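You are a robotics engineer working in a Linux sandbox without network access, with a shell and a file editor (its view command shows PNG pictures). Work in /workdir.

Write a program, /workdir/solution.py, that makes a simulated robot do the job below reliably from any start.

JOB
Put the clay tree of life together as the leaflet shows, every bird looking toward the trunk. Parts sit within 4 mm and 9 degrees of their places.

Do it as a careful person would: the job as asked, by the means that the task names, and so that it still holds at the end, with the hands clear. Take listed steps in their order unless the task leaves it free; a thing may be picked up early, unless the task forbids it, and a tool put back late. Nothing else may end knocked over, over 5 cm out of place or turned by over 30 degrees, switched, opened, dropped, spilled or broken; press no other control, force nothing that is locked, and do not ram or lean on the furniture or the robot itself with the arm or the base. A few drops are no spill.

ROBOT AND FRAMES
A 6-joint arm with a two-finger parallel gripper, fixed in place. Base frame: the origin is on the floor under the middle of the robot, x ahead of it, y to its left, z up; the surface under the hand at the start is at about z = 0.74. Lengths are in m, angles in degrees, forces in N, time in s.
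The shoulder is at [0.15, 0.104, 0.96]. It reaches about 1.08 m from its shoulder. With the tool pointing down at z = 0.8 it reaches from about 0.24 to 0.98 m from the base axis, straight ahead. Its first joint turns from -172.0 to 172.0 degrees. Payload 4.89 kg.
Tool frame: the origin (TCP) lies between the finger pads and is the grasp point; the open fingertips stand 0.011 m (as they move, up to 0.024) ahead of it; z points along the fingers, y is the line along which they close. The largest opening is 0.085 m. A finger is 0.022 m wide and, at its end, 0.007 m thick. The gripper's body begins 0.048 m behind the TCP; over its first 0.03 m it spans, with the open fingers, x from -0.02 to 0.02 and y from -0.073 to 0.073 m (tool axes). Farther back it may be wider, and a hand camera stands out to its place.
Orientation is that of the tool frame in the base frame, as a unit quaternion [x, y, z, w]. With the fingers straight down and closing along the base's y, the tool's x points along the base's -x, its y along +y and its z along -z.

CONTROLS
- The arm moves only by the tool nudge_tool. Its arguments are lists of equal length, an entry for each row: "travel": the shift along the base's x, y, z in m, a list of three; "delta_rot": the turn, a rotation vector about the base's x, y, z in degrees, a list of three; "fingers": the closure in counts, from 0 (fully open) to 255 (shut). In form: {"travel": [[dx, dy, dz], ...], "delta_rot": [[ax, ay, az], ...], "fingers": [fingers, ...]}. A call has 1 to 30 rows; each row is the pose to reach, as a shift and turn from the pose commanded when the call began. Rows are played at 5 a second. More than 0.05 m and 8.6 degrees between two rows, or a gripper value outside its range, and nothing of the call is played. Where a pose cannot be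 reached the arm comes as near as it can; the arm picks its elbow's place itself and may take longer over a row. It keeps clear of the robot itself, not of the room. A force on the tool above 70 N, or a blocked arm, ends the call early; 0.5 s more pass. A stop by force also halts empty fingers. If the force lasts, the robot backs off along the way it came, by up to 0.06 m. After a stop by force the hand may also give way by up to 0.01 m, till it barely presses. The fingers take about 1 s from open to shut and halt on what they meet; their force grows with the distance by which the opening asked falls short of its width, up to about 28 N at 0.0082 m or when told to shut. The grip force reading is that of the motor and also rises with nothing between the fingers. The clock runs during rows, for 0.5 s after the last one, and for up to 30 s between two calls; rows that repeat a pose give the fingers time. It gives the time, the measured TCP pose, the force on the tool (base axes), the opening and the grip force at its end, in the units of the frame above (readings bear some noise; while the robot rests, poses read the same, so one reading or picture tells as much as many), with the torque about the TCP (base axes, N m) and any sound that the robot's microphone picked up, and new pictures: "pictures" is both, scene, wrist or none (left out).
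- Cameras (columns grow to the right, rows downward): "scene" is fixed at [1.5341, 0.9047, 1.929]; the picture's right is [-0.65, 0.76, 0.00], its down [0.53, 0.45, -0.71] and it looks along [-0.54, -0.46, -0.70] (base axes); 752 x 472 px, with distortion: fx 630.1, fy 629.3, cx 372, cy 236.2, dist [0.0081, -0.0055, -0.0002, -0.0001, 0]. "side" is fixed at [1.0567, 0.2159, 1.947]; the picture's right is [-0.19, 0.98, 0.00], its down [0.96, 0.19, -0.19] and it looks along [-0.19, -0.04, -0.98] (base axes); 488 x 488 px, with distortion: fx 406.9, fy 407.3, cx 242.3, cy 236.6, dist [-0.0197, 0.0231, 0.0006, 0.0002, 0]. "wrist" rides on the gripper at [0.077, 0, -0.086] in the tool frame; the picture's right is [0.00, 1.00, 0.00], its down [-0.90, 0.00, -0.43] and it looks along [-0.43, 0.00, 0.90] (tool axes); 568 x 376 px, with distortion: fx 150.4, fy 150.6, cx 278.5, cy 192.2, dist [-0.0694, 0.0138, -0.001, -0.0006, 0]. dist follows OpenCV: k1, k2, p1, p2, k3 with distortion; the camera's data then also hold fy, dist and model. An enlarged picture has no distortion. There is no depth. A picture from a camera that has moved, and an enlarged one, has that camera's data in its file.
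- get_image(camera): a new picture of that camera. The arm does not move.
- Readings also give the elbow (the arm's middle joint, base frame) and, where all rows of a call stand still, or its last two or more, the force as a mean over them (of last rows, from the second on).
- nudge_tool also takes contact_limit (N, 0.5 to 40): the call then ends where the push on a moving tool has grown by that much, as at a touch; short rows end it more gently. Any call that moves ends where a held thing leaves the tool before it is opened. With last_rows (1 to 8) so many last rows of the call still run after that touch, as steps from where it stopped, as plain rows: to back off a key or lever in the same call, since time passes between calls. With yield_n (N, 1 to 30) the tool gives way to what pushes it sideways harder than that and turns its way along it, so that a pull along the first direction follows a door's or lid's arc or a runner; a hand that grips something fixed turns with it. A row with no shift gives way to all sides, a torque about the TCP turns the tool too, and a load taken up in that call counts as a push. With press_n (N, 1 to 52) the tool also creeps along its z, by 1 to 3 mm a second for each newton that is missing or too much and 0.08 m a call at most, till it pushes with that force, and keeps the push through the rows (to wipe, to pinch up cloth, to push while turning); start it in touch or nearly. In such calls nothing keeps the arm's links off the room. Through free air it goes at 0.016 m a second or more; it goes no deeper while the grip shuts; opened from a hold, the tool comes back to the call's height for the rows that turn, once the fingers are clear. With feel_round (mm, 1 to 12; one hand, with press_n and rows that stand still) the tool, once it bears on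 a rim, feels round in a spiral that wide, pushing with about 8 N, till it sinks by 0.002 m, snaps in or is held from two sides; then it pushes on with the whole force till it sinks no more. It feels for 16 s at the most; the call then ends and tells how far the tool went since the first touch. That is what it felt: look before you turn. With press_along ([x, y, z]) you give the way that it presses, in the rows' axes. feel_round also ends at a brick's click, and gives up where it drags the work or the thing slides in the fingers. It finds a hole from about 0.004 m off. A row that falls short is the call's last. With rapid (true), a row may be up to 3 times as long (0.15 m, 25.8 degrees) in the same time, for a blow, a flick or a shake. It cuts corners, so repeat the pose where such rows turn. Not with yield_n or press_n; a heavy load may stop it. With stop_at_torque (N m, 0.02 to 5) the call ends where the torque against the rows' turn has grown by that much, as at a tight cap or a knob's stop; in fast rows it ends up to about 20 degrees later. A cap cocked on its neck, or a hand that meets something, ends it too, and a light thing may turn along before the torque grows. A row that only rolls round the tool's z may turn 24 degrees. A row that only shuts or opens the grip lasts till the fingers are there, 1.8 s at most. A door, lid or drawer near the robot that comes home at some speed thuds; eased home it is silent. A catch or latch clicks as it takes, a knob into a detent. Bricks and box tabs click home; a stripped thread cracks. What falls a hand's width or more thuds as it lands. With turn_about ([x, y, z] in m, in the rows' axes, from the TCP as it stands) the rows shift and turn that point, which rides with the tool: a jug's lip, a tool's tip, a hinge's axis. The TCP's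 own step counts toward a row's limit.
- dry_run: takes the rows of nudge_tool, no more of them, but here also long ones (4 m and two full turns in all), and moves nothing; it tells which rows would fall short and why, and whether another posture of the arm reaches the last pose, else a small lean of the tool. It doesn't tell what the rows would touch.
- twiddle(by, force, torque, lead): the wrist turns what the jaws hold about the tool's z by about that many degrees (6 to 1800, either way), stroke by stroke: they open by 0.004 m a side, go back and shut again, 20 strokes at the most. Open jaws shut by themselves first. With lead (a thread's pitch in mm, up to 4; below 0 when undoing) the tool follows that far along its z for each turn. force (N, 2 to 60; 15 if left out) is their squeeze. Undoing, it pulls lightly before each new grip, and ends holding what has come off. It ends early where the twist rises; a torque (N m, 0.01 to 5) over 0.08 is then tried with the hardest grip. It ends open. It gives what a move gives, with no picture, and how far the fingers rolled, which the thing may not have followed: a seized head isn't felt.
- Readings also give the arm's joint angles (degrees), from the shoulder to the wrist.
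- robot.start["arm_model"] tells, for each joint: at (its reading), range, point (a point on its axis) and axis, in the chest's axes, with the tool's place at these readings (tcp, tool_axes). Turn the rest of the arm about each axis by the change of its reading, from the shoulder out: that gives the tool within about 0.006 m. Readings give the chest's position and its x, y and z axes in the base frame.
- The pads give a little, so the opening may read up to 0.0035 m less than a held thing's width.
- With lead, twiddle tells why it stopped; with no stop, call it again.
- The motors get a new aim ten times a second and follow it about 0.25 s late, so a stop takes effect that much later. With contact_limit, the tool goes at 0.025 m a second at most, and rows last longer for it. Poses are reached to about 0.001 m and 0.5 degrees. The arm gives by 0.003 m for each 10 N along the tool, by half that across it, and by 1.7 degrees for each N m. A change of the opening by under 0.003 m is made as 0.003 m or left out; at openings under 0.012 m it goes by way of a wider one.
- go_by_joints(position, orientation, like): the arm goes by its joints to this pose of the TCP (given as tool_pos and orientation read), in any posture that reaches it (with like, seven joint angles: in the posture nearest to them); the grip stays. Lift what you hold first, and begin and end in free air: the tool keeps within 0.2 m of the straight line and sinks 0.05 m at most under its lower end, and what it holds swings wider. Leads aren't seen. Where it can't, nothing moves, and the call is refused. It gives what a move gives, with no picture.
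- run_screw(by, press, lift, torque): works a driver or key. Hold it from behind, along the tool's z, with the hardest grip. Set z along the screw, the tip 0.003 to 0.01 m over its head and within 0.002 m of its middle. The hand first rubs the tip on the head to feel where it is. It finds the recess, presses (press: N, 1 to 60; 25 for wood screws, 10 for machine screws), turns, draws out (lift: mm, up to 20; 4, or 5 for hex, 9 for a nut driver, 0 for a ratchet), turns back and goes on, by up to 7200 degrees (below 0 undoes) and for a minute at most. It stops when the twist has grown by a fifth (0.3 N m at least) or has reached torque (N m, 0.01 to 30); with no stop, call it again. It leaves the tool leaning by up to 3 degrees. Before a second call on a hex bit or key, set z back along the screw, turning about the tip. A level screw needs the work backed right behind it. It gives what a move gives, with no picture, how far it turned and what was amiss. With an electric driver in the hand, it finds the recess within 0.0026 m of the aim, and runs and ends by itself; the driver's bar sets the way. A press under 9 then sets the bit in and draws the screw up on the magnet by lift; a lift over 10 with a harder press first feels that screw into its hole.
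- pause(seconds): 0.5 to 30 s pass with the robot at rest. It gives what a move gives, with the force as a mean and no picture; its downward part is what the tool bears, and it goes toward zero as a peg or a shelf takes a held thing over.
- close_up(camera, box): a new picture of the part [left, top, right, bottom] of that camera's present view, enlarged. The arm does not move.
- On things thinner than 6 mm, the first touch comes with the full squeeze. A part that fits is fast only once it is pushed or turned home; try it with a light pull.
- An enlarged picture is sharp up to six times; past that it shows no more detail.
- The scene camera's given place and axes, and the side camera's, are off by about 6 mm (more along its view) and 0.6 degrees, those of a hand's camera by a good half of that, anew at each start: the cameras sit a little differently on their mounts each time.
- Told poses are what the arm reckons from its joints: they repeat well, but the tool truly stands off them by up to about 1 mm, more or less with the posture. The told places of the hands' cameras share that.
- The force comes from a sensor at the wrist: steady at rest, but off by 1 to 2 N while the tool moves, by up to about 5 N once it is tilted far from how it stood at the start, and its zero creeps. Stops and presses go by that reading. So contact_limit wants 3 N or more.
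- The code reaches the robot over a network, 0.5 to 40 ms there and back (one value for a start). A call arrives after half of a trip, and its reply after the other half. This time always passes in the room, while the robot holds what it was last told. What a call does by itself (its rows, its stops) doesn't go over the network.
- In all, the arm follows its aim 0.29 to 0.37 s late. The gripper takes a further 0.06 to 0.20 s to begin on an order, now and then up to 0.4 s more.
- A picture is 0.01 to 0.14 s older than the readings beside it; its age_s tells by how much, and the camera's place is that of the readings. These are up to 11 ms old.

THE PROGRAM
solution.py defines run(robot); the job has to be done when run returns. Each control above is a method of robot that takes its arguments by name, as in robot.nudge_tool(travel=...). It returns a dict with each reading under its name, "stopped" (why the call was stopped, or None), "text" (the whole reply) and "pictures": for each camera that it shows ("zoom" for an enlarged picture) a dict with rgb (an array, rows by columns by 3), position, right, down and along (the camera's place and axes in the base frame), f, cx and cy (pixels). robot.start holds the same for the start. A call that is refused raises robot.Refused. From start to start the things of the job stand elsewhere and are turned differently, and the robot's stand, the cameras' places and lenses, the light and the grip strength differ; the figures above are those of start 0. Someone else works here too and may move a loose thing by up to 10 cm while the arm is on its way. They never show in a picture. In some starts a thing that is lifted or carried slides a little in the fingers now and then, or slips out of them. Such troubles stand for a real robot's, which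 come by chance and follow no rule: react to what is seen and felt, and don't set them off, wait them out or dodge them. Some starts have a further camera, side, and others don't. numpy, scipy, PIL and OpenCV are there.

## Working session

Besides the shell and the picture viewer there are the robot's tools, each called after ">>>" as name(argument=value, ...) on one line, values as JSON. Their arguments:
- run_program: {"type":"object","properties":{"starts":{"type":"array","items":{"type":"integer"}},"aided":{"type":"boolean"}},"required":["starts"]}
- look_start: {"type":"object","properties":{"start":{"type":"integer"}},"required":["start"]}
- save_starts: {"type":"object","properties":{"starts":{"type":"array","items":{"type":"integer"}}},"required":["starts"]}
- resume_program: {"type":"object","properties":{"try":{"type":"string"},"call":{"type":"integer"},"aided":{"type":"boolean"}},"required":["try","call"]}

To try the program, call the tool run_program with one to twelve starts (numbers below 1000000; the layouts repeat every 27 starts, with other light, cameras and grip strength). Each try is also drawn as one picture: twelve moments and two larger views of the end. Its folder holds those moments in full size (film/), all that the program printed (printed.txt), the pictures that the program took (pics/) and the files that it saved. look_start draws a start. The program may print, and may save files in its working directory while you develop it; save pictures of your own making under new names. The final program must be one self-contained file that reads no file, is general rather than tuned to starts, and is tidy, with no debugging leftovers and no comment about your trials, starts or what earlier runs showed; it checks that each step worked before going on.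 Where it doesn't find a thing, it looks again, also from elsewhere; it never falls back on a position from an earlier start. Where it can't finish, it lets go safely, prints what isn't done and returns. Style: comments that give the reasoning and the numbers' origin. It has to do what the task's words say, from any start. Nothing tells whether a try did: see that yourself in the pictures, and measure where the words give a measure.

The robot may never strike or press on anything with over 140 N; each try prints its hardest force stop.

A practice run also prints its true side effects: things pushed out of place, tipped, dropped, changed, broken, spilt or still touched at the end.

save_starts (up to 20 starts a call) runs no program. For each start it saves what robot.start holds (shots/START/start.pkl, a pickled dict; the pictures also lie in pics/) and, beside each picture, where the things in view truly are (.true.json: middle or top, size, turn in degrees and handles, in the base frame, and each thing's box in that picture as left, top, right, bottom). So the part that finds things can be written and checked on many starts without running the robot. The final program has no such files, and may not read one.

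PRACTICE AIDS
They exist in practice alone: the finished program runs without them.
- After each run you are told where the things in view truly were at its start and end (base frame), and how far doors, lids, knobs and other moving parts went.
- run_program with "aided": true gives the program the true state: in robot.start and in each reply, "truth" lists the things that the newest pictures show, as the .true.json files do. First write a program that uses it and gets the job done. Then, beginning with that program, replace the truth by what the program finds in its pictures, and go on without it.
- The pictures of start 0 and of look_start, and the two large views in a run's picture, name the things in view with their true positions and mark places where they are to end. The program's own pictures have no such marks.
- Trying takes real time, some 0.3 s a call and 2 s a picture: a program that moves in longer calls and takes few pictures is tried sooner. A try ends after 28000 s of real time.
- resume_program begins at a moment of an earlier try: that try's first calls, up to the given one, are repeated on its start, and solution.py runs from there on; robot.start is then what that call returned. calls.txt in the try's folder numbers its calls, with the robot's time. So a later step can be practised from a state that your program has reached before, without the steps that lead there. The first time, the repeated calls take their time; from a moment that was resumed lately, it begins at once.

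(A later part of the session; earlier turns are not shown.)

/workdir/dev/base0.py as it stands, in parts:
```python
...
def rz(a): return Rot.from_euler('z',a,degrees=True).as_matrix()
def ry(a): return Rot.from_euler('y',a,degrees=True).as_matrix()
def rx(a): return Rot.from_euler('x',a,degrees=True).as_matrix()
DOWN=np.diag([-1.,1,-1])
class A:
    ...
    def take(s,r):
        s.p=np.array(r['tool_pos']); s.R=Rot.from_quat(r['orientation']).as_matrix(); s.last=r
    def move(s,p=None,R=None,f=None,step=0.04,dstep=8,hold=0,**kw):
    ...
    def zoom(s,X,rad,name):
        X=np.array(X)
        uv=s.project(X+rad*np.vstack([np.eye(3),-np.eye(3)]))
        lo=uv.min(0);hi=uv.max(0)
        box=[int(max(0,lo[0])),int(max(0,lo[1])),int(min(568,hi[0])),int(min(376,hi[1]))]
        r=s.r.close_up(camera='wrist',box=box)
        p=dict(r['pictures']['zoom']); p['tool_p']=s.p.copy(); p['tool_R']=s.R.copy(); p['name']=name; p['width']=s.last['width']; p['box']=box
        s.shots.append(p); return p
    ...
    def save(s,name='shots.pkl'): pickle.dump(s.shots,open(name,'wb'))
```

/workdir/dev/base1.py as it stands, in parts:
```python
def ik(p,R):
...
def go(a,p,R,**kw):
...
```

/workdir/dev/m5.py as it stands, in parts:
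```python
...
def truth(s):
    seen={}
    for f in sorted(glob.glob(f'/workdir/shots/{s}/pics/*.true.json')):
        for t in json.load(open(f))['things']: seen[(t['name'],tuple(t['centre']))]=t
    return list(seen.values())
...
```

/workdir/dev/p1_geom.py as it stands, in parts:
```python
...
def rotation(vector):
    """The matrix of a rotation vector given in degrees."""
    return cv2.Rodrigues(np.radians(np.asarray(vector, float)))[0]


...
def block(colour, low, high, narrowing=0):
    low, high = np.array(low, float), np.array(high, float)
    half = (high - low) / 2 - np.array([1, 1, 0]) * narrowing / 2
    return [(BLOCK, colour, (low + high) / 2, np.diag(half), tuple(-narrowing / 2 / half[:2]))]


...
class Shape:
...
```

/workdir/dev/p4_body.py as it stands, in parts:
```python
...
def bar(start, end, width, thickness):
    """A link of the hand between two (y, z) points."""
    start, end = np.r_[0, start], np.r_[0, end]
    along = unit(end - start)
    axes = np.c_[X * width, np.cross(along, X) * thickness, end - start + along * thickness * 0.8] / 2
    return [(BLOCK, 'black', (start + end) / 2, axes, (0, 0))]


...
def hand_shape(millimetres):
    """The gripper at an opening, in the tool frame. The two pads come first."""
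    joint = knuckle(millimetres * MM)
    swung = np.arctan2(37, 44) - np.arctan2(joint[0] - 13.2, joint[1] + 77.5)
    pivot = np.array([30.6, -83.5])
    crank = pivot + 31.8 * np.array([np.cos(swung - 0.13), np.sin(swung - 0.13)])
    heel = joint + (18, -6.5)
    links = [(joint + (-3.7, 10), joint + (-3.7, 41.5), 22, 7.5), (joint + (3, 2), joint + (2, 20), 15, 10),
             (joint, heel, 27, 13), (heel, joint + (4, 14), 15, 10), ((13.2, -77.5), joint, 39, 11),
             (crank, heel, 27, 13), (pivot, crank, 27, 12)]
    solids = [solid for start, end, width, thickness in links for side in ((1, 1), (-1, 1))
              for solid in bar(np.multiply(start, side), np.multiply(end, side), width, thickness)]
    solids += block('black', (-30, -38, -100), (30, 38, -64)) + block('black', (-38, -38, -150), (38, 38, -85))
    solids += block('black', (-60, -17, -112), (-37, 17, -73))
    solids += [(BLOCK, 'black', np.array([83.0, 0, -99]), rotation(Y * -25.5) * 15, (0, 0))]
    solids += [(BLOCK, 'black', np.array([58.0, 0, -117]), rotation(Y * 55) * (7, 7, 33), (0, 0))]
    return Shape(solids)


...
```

View /tmp/m.png

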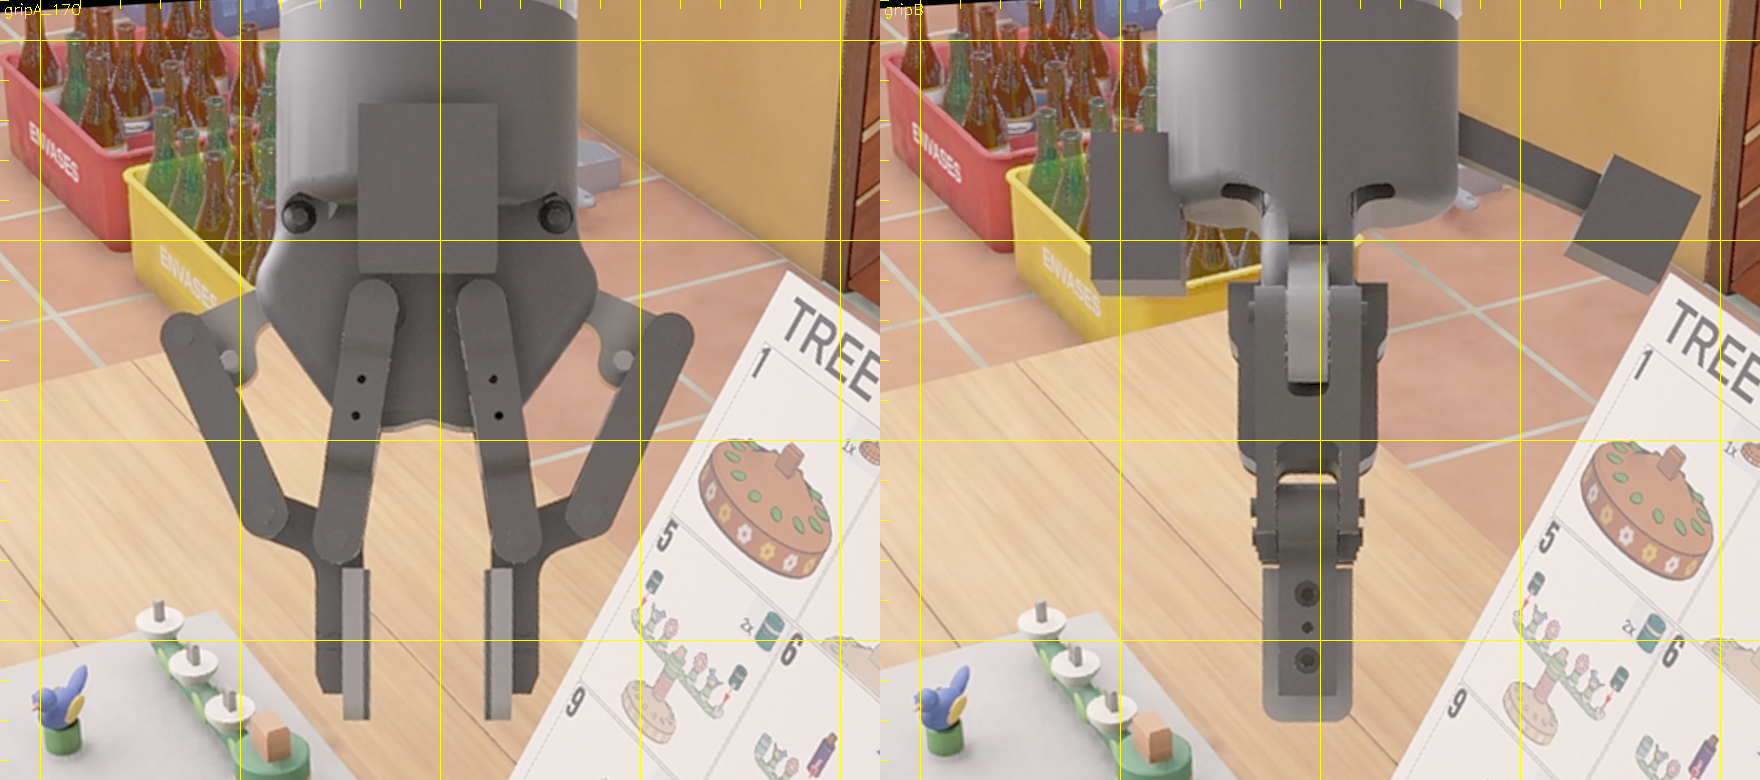

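```bash
cd /workdir/dev; export OMP_NUM_THREADS=1 OPENBLAS_NUM_THREADS=1; python - <<'E'
s=open('p4_body.py').read()
a=s.index("    links = [(joint + (-3.7"); b=s.index("    return Shape(solids)")
s=s[:a]+'''    links = [(joint + (-4, 9.6), joint + (-4, 41.7), 22, 7), (joint + (2.5, 2), joint + (2.5, 35), 14, 7.5),
             (joint, heel, 28, 13), (heel, joint + (3, 13), 14, 9), ((13.2, -77.5), joint, 35, 13),
             (crank, heel, 28, 14), (pivot, crank, 27, 14), ((33, -84), (9, -56), 30, 18)]
    solids = [solid for start, end, width, thickness in links for side in ((1, 1), (-1, 1))
              for solid in bar(np.multiply(start, side), np.multiply(end, side), width, thickness)]
    solids += block('black', (-24, -40, -100), (24, 40, -78)) + block('black', (-38, -38, -150), (38, 38, -99))
    # A box on one side of the body; on the other the camera and its bracket.
    solids += block('black', (-54, -17, -127), (-31, 17, -85))
    solids += [(BLOCK, 'black', np.array([82.0, 0, -102]), rotation(Y * -25.5) * 12.5, (0, 0))]
    solids += [(BLOCK, 'black', np.array([54.0, 0, -116]), rotation(Y * -23) * (20, 8, 6), (0, 0))]
'''+s[b:]
open('p4_body.py','w').write(s)
E
python - <<'E'
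import sys; sys.path.insert(0,'/workdir/dev')
from m5 import *
for s in range(14):
    T=truth(s); out=[]
    for t in T:
        if t['name'] in('clay bird','clay flower') and not t['tilt']:
            c=np.array(t['centre'][:2]); nn=min(np.linalg.norm(c-u['centre'][:2])-(0.06 if 'foot' in u['name'] else 0.04 if 'bough' in u['name'] else 0) for u in T if u is not t)
            if np.hypot(c[0]-.06,c[1])<0.76 and nn>0.07: out.append((t['name'][5:],c.tolist(),t['yaw'],round(nn,2)))
    print(s,out,[(t['name'],t['centre'],t['tilt'],t['yaw']) for t in T if t['tilt']])
print(T[0])
E
```

```text
0 [] []
1 [('flower', [0.769, -0.206], -120.0, np.float64(0.08)), ('bird', [0.62, -0.219], 31.0, np.float64(0.07))] []
2 [('flower', [0.743, -0.089], 71.0, np.float64(0.14))] [('candle cup', [0.871, 0.215, 0.754], 90, 78.0)]
3 [] []
4 [] [('clay flower', [0.683, 0.696, 0.748], 99, -174.0)]
5 [('bird', [0.795, -0.027], 55.0, np.float64(0.07))] []
6 [('flower', [0.789, 0.007], -31.0, np.float64(0.09)), ('bird', [0.637, -0.061], 98.0, np.float64(0.1))] []
7 [('bird', [0.804, -0.155], 127.0, np.float64(0.1)), ('flower', [0.515, 0.237], 91.0, np.float64(0.09))] []
8 [('flower', [0.731, 0.312], 134.0, np.float64(0.07))] []
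9 [('bird', [0.755, -0.002], -31.0, np.float64(0.07)), ('flower', [0.771, -0.073], 172.0, np.float64(0.07))] []
10 [('flower', [0.619, 0.491], 76.0, np.float64(0.1))] []
11 [('flower', [0.773, 0.247], -151.0, np.float64(0.08)), ('bird', [0.786, 0.17], 46.0, np.float64(0.08)), ('flower', [0.194, 0.67], 61.0, np.float64(0.17))] []
12 [('bird', [0.803, 0.026], -74.0, np.float64(0.07)), ('flower', [0.791, -0.107], -90.0, np.float64(0.1))] []
13 [('flower', [0.798, 0.01], 0.0, np.float64(0.09)), ('flower', [0.66, -0.131], -41.0, np.float64(0.11)), ('bird', [0.747, -0.059], -126.0, np.float64(0.09))] [('short bough', [0.654, 0.667, 0.768], 21, 10.0)]
{'name': 'tree foot', 'centre': [0.628, 0.225, 0.781], 'size': [0.14, 0.14, 0.059], 'yaw': 90.0, 'tilt': 0, 'foot_top_z': [0.752, 0.811], 'box': [378, 176, 429, 220]}
```

```bash
cd /workdir/dev; cat > ex5.py <<'E'
def truth_of(r):
    tr=r['truth']
    return tr.get('things',tr) if isinstance(tr,dict) else tr
def near(tr,name,xy):
    c=[t for t in tr if t['name']==name]
    return min(c,key=lambda t:np.linalg.norm(np.array(t['centre'][:2])-xy)) if c else None
def counts(w): return int(np.interp(w,(0,13.1,28.5,41.7,52.0,85.1),(255,215,170,130,100,0)))
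def raw(a,rows,rots=None,**kw):
    p0=a.p.copy();R0=a.R.copy()
    r=a.r.nudge_tool(travel=rows,delta_rot=rots or [[0,0,0]]*len(rows),fingers=[a.f]*len(rows),**kw); a.take(r)
    return np.round((a.p-p0)*1000,1).tolist(),np.round(np.degrees(Rot.from_matrix(a.R@R0.T).as_rotvec()),2).tolist()
def motion(a):
    go(a,[0.75,0.1,0.95],DOWN,hold=2)
    for nm,d,n in (('x.2',[2e-4,0,0],8),('zero',[0,0,0],3),('y.2',[0,2e-4,0],8),('x-.5',[-5e-4,0,0],6),('y-1',[0,-1e-3,0],4),('z.3',[0,0,3e-4],5)):
        print(nm,[raw(a,[d]*2)[0] for _ in range(n)])
    print('rot',[raw(a,[[0,0,0]]*2,[[0,0.2,0]]*2) for _ in range(4)])
    for hold in (1,3,6):
        print('back and forth',hold,[raw(a,[d]*hold)[0] for d in ([3e-3,0,0],[-3e-3,0,0],[0,3e-3,0],[0,-3e-3,0],[0,0,-3e-3],[0,0,3e-3])])
    p0=a.p.copy();R0=a.R.copy()
    for k in range(6):
        s=(-1)**k
        raw(a,[[s*0.02*i,s*0.03*i,s*0.01*i] for i in (1,2,3,4,4)],[[0,s*2*i,0] for i in (1,2,3,4,4)])
        if k%2: print('sum',np.round((a.p-p0)*1000,1),np.round(np.degrees(Rot.from_matrix(a.R@R0.T).as_rotvec()),2))
    for k in range(3):
        print('down',raw(a,[[0,0,-0.005*i] for i in range(1,9)],contact_limit=4),'up',raw(a,[[0,0,0.02],[0,0,0.04],[0,0,0.04]]))
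    for k in range(6):
        d=np.random.uniform(-1,1,3)*[0.001,0.001,0]
        print('corr while sinking',np.round(d*1000,1),raw(a,[(d*min(i/2,1)+[0,0,-0.008*i]).tolist() for i in (1,2,3,3)])[0],raw(a,[[0,0,0.024]]*2)[0])
def run(robot):
    a=A(robot); tr=truth_of(robot.start); foot=near(tr,'tree foot',np.zeros(2))['centre']
    a.move([a.p[0],a.p[1],1.12])
    xs={(round(t['centre'][0],3),round(t['centre'][1],3)) for t in tr}
    if (0.637,-0.061) in xs: name,xy='clay bird',(0.637,-0.061); E=[(90,0,0,20,50),(30,35,0,9,40),(45,35,0,9,44),(60,35,0,9,50),(90,35,0,20,56),(0,0,30,8,40),(30,25,20,9,44),(45,35,0,16,46)]
    elif (0.66,-0.131) in xs: name,xy='clay flower',(0.66,-0.131); E=[(90,0,0,22,46),(30,35,0,9,36),(45,35,0,9,40),(60,35,0,9,42),(90,35,0,24,46),(0,0,30,20,36),(30,25,20,20,38),(45,35,0,22,42)]
    else: motion(a); return
    for psi,pitch,roll,h,opening in E:
        go(a,[0.62,-0.1,1.0],DOWN)
        t=near(truth_of(robot.get_image(camera='wrist')),name,xy); xy=np.array(t['centre'][:2])
        if t['tilt']>5: print('tipped',t); break
        best=None
        for flip in (0,180):
          for sg in (1,-1):
            for sr in (1,-1):
                R=rz(t['yaw']+psi*sg+flip)@ry(pitch)@rx(roll*sr)@DOWN
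                if R[2,0]<-0.01: R=R@rz(180)
                p=np.r_[xy,0.752+h/1000]-0.024*R[:,2]; q,c=ik(p,R)
                if abs(q[3])<165 and (best is None or c<best[0]): best=(c,p,R)
        c,p,R=best
        a.f=counts(opening); go(a,p+[0,0,0.09],R,hold=2); a.move(p+[0,0,0.04],R,hold=1)
        r=a.move(p,R,step=0.005,contact_limit=5); st=r['stopped']
        r=a.move(f=255,hold=3); w=r['width']; F=r['contact_force']
        r=a.move(a.p+[0,0,0.04],step=0.01,hold=2)
        z=a.zoom(a.p+0.018*a.R[:,2],0.035,f'{psi}_{pitch}_{roll}_{h}')
        u=near(truth_of(robot.get_image(camera='wrist')),name,xy)
        print((psi,pitch,roll,h),st,'width',w,r['width'],'F',F,'before',t['centre'],t['yaw'],'held',u['centre'],u['yaw'],u['tilt'],'tool yaw',round(np.degrees(np.arctan2(-R[0,1],R[1,1]))))
        a.move(a.p-[0,0,0.041],step=0.005,contact_limit=4)
        for o in np.linspace(w*1000,opening,4)[1:]: a.move(f=counts(o),hold=1)
        a.move(a.p+[0,0,0.09],hold=1)
    a.save()
E
cat base0.py base1.py ex5.py > ../solution.py
```

```text
(no output)
```

>>> run_program(starts=[1,6,13], aided=true)

```text
start 1: the program ran to its end; ended at 101 s after 82 calls; force stops 0; side effects: none; picture: runs/007_start1/film.png
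truly, at the start (base frame, m): tree foot middle [0.635, 0.123, 0.781], turned 89.0 degrees; short trunk piece middle [0.68, 0.292, 0.783], turned -60.0 degrees; long bough middle [0.55, -0.131, 0.775], turned 89.0 degrees; clay flower middle [0.829, 0.028, 0.774], turned -77.0 degrees; clay bird middle [0.791, -0.022, 0.772], turned 97.0 degrees; candle cup middle [0.783, -0.131, 0.767], turned 104.0 degrees; short candle middle [0.76, 0.076, 0.785], turned 89.0 degrees; clay flower middle [0.769, -0.206, 0.774], turned -120.0 degrees; clay bird middle [0.62, -0.219, 0.772], turned 31.0 degrees; candle cup middle [0.632, 0.0, 0.767], turned -78.0 degrees; short candle middle [0.761, 0.166, 0.785], turned 89.0 degrees; tall trunk piece middle [0.609, 0.378, 0.791], turned 168.0 degrees; short bough middle [0.557, 0.349, 0.775], turned 89.0 degrees; clay flower middle [0.784, 0.342, 0.774], turned 125.0 degrees; clay bird middle [0.532, 0.183, 0.772], turned 1.0 degrees; clay flower middle [0.773, 0.413, 0.774], turned 157.0 degrees
truly, at the end (base frame, m): tree foot middle [0.635, 0.123, 0.781], turned 89.0 degrees; short trunk piece middle [0.68, 0.292, 0.783], turned -60.0 degrees; long bough middle [0.55, -0.131, 0.775], turned 89.0 degrees; clay flower middle [0.829, 0.028, 0.774], turned -77.0 degrees; clay bird middle [0.791, -0.022, 0.772], turned 97.0 degrees; candle cup middle [0.783, -0.131, 0.767], turned 104.0 degrees; short candle middle [0.76, 0.076, 0.785], turned 89.0 degrees; clay flower middle [0.769, -0.206, 0.774], turned -120.0 degrees; clay bird middle [0.62, -0.219, 0.772], turned 31.0 degrees; candle cup middle [0.632, 0.0, 0.767], turned -78.0 degrees; short candle middle [0.761, 0.166, 0.785], turned 89.0 degrees; tall trunk piece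 middle [0.609, 0.378, 0.791], turned 168.0 degrees; short bough middle [0.557, 0.349, 0.775], turned 89.0 degrees; clay flower middle [0.784, 0.342, 0.774], turned 125.0 degrees; clay bird middle [0.532, 0.183, 0.772], turned 1.0 degrees; clay flower middle [0.773, 0.413, 0.774], turned 157.0 degrees
x.2 [[0.0, 0.1, 0.0], [0.7, -0.3, -0.1], [0.0, 0.1, 0.1], [0.0, 0.0, 0.0], [0.0, 0.0, 0.0], [0.0, 0.0, 0.0], [1.4, 0.3, 0.1], [0.0, 0.0, 0.1]]
zero [[0.0, 0.0, 0.0], [0.0, 0.0, 0.0], [0.0, 0.0, 0.0]]
y.2 [[0.0, 0.0, 0.0], [0.0, 0.0, 0.0], [0.0, 0.0, 0.0], [0.0, 0.0, 0.0], [0.0, 0.0, 0.0], [-0.6, 1.4, -0.3], [0.0, 0.0, -0.1], [0.0, 0.0, 0.1]]
x-.5 [[0.0, 0.0, 0.0], [-1.0, 0.3, 0.2], [0.0, 0.0, -0.1], [0.0, 0.0, 0.1], [-1.0, 0.3, -0.1], [-0.3, -1.1, 0.0]]
y-1 [[-0.2, -0.6, -0.1], [-0.4, -1.2, 0.0], [0.0, 0.0, 0.0], [0.5, -1.4, 0.0]]
z.3 [[0.0, 0.0, 0.1], [0.0, 0.2, 1.1], [0.0, -0.1, 0.0], [0.0, 0.0, 0.0], [0.1, -0.1, 0.9]]
rot [([0.0, -0.1, -0.1], [0.0, 0.0, 0.0]), ([0.1, 0.0, 0.0], [0.23, 0.46, -0.0]), ([0.0, 0.0, 0.1], [0.0, 0.0, 0.0]), ([0.0, 0.0, 0.0], [0.0, 0.0, 0.0])]
back and forth 1 [[2.5, -0.6, 0.1], [-2.9, 0.9, -0.2], [-0.5, 2.2, -0.1], [0.3, -2.7, -0.1], [-0.2, -0.2, -3.2], [-0.1, -0.1, 3.3]]
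back and forth 3 [[3.4, 0.2, -0.1], [-3.2, 0.0, 0.0], [-0.1, 3.2, -0.2], [0.0, -3.3, 0.1], [0.1, 0.2, -3.0], [0.0, 0.0, 3.0]]
back and forth 6 [[3.3, 0.1, 0.4], [-3.3, -0.1, -0.5], [-0.1, 3.2, 0.1], [0.0, -3.3, 0.0], [0.2, 0.1, -2.9], [-0.1, 0.0, 2.8]]
sum [-0.1  0.   0.6] [0.11 0.34 0.  ]
sum [0.  0.4 0. ] [-0.34  0.23  0.  ]
sum [-0.4  0.1  0.3] [-0.23  0.23  0.12]
down ([0.7, -0.2, -40.5], [0.0, 0.11, 0.0]) up ([-0.2, 0.0, 40.2], [0.0, -0.11, 0.0])
down ([0.1, 0.0, -40.4], [0.0, 0.11, 0.0]) up ([-0.1, 0.0, 40.8], [0.0, -0.11, 0.0])
down ([-0.3, 0.1, -39.9], [0.0, 0.11, 0.0]) up ([0.3, 0.2, 39.9], [0.0, -0.11, 0.0])
corr while sinking [-0.4 -0.3  0. ] [0.2, -0.1, -24.0] [-0.1, 0.2, 23.6]
corr while sinking [-0.7  0.6  0. ] [-1.3, 0.1, -24.0] [0.1, 0.0, 24.1]
corr while sinking [ 0.  -0.4  0. ] [-0.1, 0.1, -24.0] [0.1, 0.0, 24.3]
corr while sinking [-0.  -0.9 -0. ] [0.4, -1.1, -24.0] [0.0, -0.1, 23.5]
corr while sinking [-0.9 -1.   0. ] [-1.2, -1.0, -23.8] [-0.1, 0.0, 24.4]
corr while sinking [ 0.4 -0.8 -0. ] [0.5, -1.4, -24.4] [-0.1, 0.1, 24.5]

start 6: the program ran to its end; ended at 200 s after 119 calls; force stops 0; side effects: none; picture: runs/007_start6/film.png
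truly, at the start (base frame, m): tree foot middle [0.631, 0.305, 0.781], turned 91.0 degrees; short trunk piece middle [0.791, 0.22, 0.783], turned 169.0 degrees; long bough middle [0.555, 0.048, 0.775], turned 91.0 degrees; clay flower middle [0.641, 0.078, 0.774], turned -95.0 degrees; clay bird middle [0.816, 0.164, 0.772], turned 45.0 degrees; candle cup middle [0.781, 0.097, 0.767], turned -8.0 degrees; short candle middle [0.757, 0.262, 0.785], turned 91.0 degrees; clay flower middle [0.789, 0.007, 0.774], turned -31.0 degrees; clay bird middle [0.637, -0.061, 0.772], turned 98.0 degrees; candle cup middle [0.725, 0.501, 0.767], turned -99.0 degrees; short candle middle [0.755, 0.352, 0.785], turned 91.0 degrees; tall trunk piece middle [0.738, 0.661, 0.791], turned -11.0 degrees; short bough middle [0.642, 0.633, 0.775], turned 85.0 degrees; clay flower middle [0.822, 0.326, 0.774], turned -153.0 degrees; clay bird middle [0.539, 0.671, 0.772], turned 61.0 degrees; clay flower middle [0.591, 0.569, 0.774], turned 87.0 degrees
truly, at the end (base frame, m): tree foot middle [0.631, 0.305, 0.781], turned 91.0 degrees; short trunk piece middle [0.791, 0.22, 0.783], turned 169.0 degrees; long bough middle [0.555, 0.048, 0.775], turned 91.0 degrees; clay flower middle [0.641, 0.078, 0.774], turned -95.0 degrees; clay bird middle [0.816, 0.164, 0.772], turned 45.0 degrees; candle cup middle [0.781, 0.097, 0.767], turned -8.0 degrees; short candle middle [0.757, 0.262, 0.785], turned 91.0 degrees; clay flower middle [0.789, 0.007, 0.774], turned -31.0 degrees; clay bird middle [0.633, -0.062, 0.772], turned -20.0 degrees; candle cup middle [0.725, 0.501, 0.767], turned -99.0 degrees; short candle middle [0.755, 0.352, 0.785], turned 91.0 degrees; tall trunk piece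 middle [0.738, 0.661, 0.791], turned -11.0 degrees; short bough middle [0.642, 0.633, 0.775], turned 85.0 degrees; clay flower middle [0.822, 0.326, 0.774], turned -153.0 degrees; clay bird middle [0.539, 0.671, 0.772], turned 61.0 degrees; clay flower middle [0.591, 0.569, 0.774], turned 87.0 degrees
(90, 0, 0, 20) None width 0.042 0.042 F [0.0, -0.3, 1.2] before [0.637, -0.061, 0.772] 98.0 held [0.637, -0.061, 0.812] 98.0 0 tool yaw -172
(30, 35, 0, 9) None width 0.018 0.018 F [0.2, -2.1, -1.6] before [0.637, -0.061, 0.772] 98.0 held [0.636, -0.061, 0.812] 108.0 3 tool yaw 128
(45, 35, 0, 9) None width 0.018 0.018 F [-0.7, -0.3, -0.4] before [0.636, -0.06, 0.772] 108.0 held [0.636, -0.06, 0.812] 81.0 1 tool yaw -117
(60, 35, 0, 9) None width 0.018 0.018 F [-0.1, -1.4, -2.0] before [0.636, -0.06, 0.772] 81.0 held [0.631, -0.061, 0.812] 35.0 1 tool yaw -159
(90, 35, 0, 20) None width 0.042 0.042 F [0.2, -2.3, -1.6] before [0.631, -0.061, 0.772] 35.0 held [0.631, -0.061, 0.812] 35.0 0 tool yaw 125
(0, 0, 30, 8) stopped in row 9: the force on the tool changed by as much as was asked; the commanded pose now lies on the row's line, as far along as the tool got width 0.0192 0.0185 F [-1.9, -0.6, 3.9] before [0.631, -0.061, 0.772] 35.0 held [0.63, -0.057, 0.811] 36.0 22 tool yaw 35
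(30, 25, 20, 9) stopped in row 8: the force on the tool changed by as much as was asked; the commanded pose now lies on the row's line, as far along as the tool got width 0.0197 0.0192 F [-0.7, -0.4, 1.3] before [0.635, -0.063, 0.772] 44.0 held [0.635, -0.062, 0.811] 12.0 4 tool yaw -175
(45, 35, 0, 16) None width 0.018 0.018 F [0.3, -1.7, -1.6] before [0.635, -0.063, 0.772] 7.0 held [0.633, -0.062, 0.812] -20.0 1 tool yaw 142

start 13: the program ran to its end; ended at 195 s after 117 calls; force stops 0; side effects: none; picture: runs/007_start13/film.png
truly, at the start (base frame, m): tree foot middle [0.628, 0.225, 0.781], turned 90.0 degrees; short trunk piece middle [0.653, 0.051, 0.783], turned -113.0 degrees; long bough middle [0.546, -0.03, 0.775], turned 90.0 degrees; clay flower middle [0.798, 0.01, 0.774], turned 0.0 degrees; clay bird middle [0.847, 0.158, 0.76], turned 74.0 degrees; candle cup middle [0.774, 0.112, 0.767], turned 66.0 degrees; short candle middle [0.753, 0.18, 0.785], turned 90.0 degrees; clay flower middle [0.66, -0.131, 0.774], turned -41.0 degrees; clay bird middle [0.747, -0.059, 0.772], turned -126.0 degrees; candle cup middle [0.831, 0.241, 0.767], turned 25.0 degrees; short candle middle [0.753, 0.27, 0.785], turned 90.0 degrees; tall trunk piece middle [0.527, 0.398, 0.791], turned 97.0 degrees; short bough middle [0.654, 0.667, 0.768], turned 10.0 degrees; clay flower middle [0.783, 0.366, 0.774], turned 73.0 degrees; clay bird middle [0.588, 0.42, 0.772], turned 175.0 degrees; clay flower middle [0.685, 0.515, 0.774], turned 167.0 degrees
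truly, at the end (base frame, m): tree foot middle [0.628, 0.225, 0.781], turned 90.0 degrees; short trunk piece middle [0.653, 0.051, 0.783], turned -113.0 degrees; long bough middle [0.546, -0.03, 0.775], turned 90.0 degrees; clay flower middle [0.798, 0.01, 0.774], turned 0.0 degrees; clay bird middle [0.847, 0.158, 0.76], turned 74.0 degrees; candle cup middle [0.774, 0.112, 0.767], turned 66.0 degrees; short candle middle [0.753, 0.18, 0.785], turned 90.0 degrees; clay flower middle [0.672, -0.13, 0.774], turned -102.0 degrees; clay bird middle [0.747, -0.059, 0.772], turned -126.0 degrees; candle cup middle [0.831, 0.241, 0.767], turned 25.0 degrees; short candle middle [0.753, 0.27, 0.785], turned 90.0 degrees; tall trunk piece middle [0.527, 0.398, 0.791], turned 97.0 degrees; short bough middle [0.654, 0.668, 0.768], turned 10.0 degrees; clay flower middle [0.783, 0.366, 0.774], turned 73.0 degrees; clay bird middle [0.588, 0.42, 0.772], turned 175.0 degrees; clay flower middle [0.685, 0.515, 0.774], turned 167.0 degrees
(90, 0, 0, 22) None width 0.032 0.0316 F [-0.2, -0.1, 0.8] before [0.66, -0.131, 0.774] -41.0 held [0.66, -0.131, 0.815] -41.0 0 tool yaw 49
(30, 35, 0, 9) None width 0.018 0.018 F [0.8, -0.9, 2.1] before [0.66, -0.131, 0.774] -41.0 held [0.66, -0.132, 0.814] -34.0 4 tool yaw 169
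(45, 35, 0, 9) None width 0.018 0.018 F [1.3, 0.0, 2.4] before [0.66, -0.131, 0.774] -33.0 held [0.663, -0.13, 0.814] -6.0 2 tool yaw -168
(60, 35, 0, 9) None width 0.0184 0.0184 F [0.1, -0.8, 0.9] before [0.662, -0.131, 0.774] -6.0 held [0.666, -0.135, 0.816] -37.0 14 tool yaw 114
(90, 35, 0, 24) None width 0.032 0.032 F [0.0, 0.6, 1.3] before [0.661, -0.133, 0.774] -37.0 held [0.661, -0.133, 0.814] -37.0 0 tool yaw -127
(0, 0, 30, 20) None width 0.0088 0.0088 F [0.2, 0.5, 4.3] before [0.661, -0.133, 0.774] -37.0 held [0.659, -0.134, 0.815] -37.0 30 tool yaw -37
(30, 25, 20, 20) None width 0.0088 0.0088 F [0.8, -0.8, 0.9] before [0.665, -0.126, 0.774] -37.0 held [0.666, -0.13, 0.816] -58.0 18 tool yaw 122
(45, 35, 0, 22) None width 0.0088 0.0088 F [-0.5, -0.7, -0.5] before [0.672, -0.127, 0.774] -57.0 held [0.672, -0.129, 0.815] -102.0 1 tool yaw 78
```

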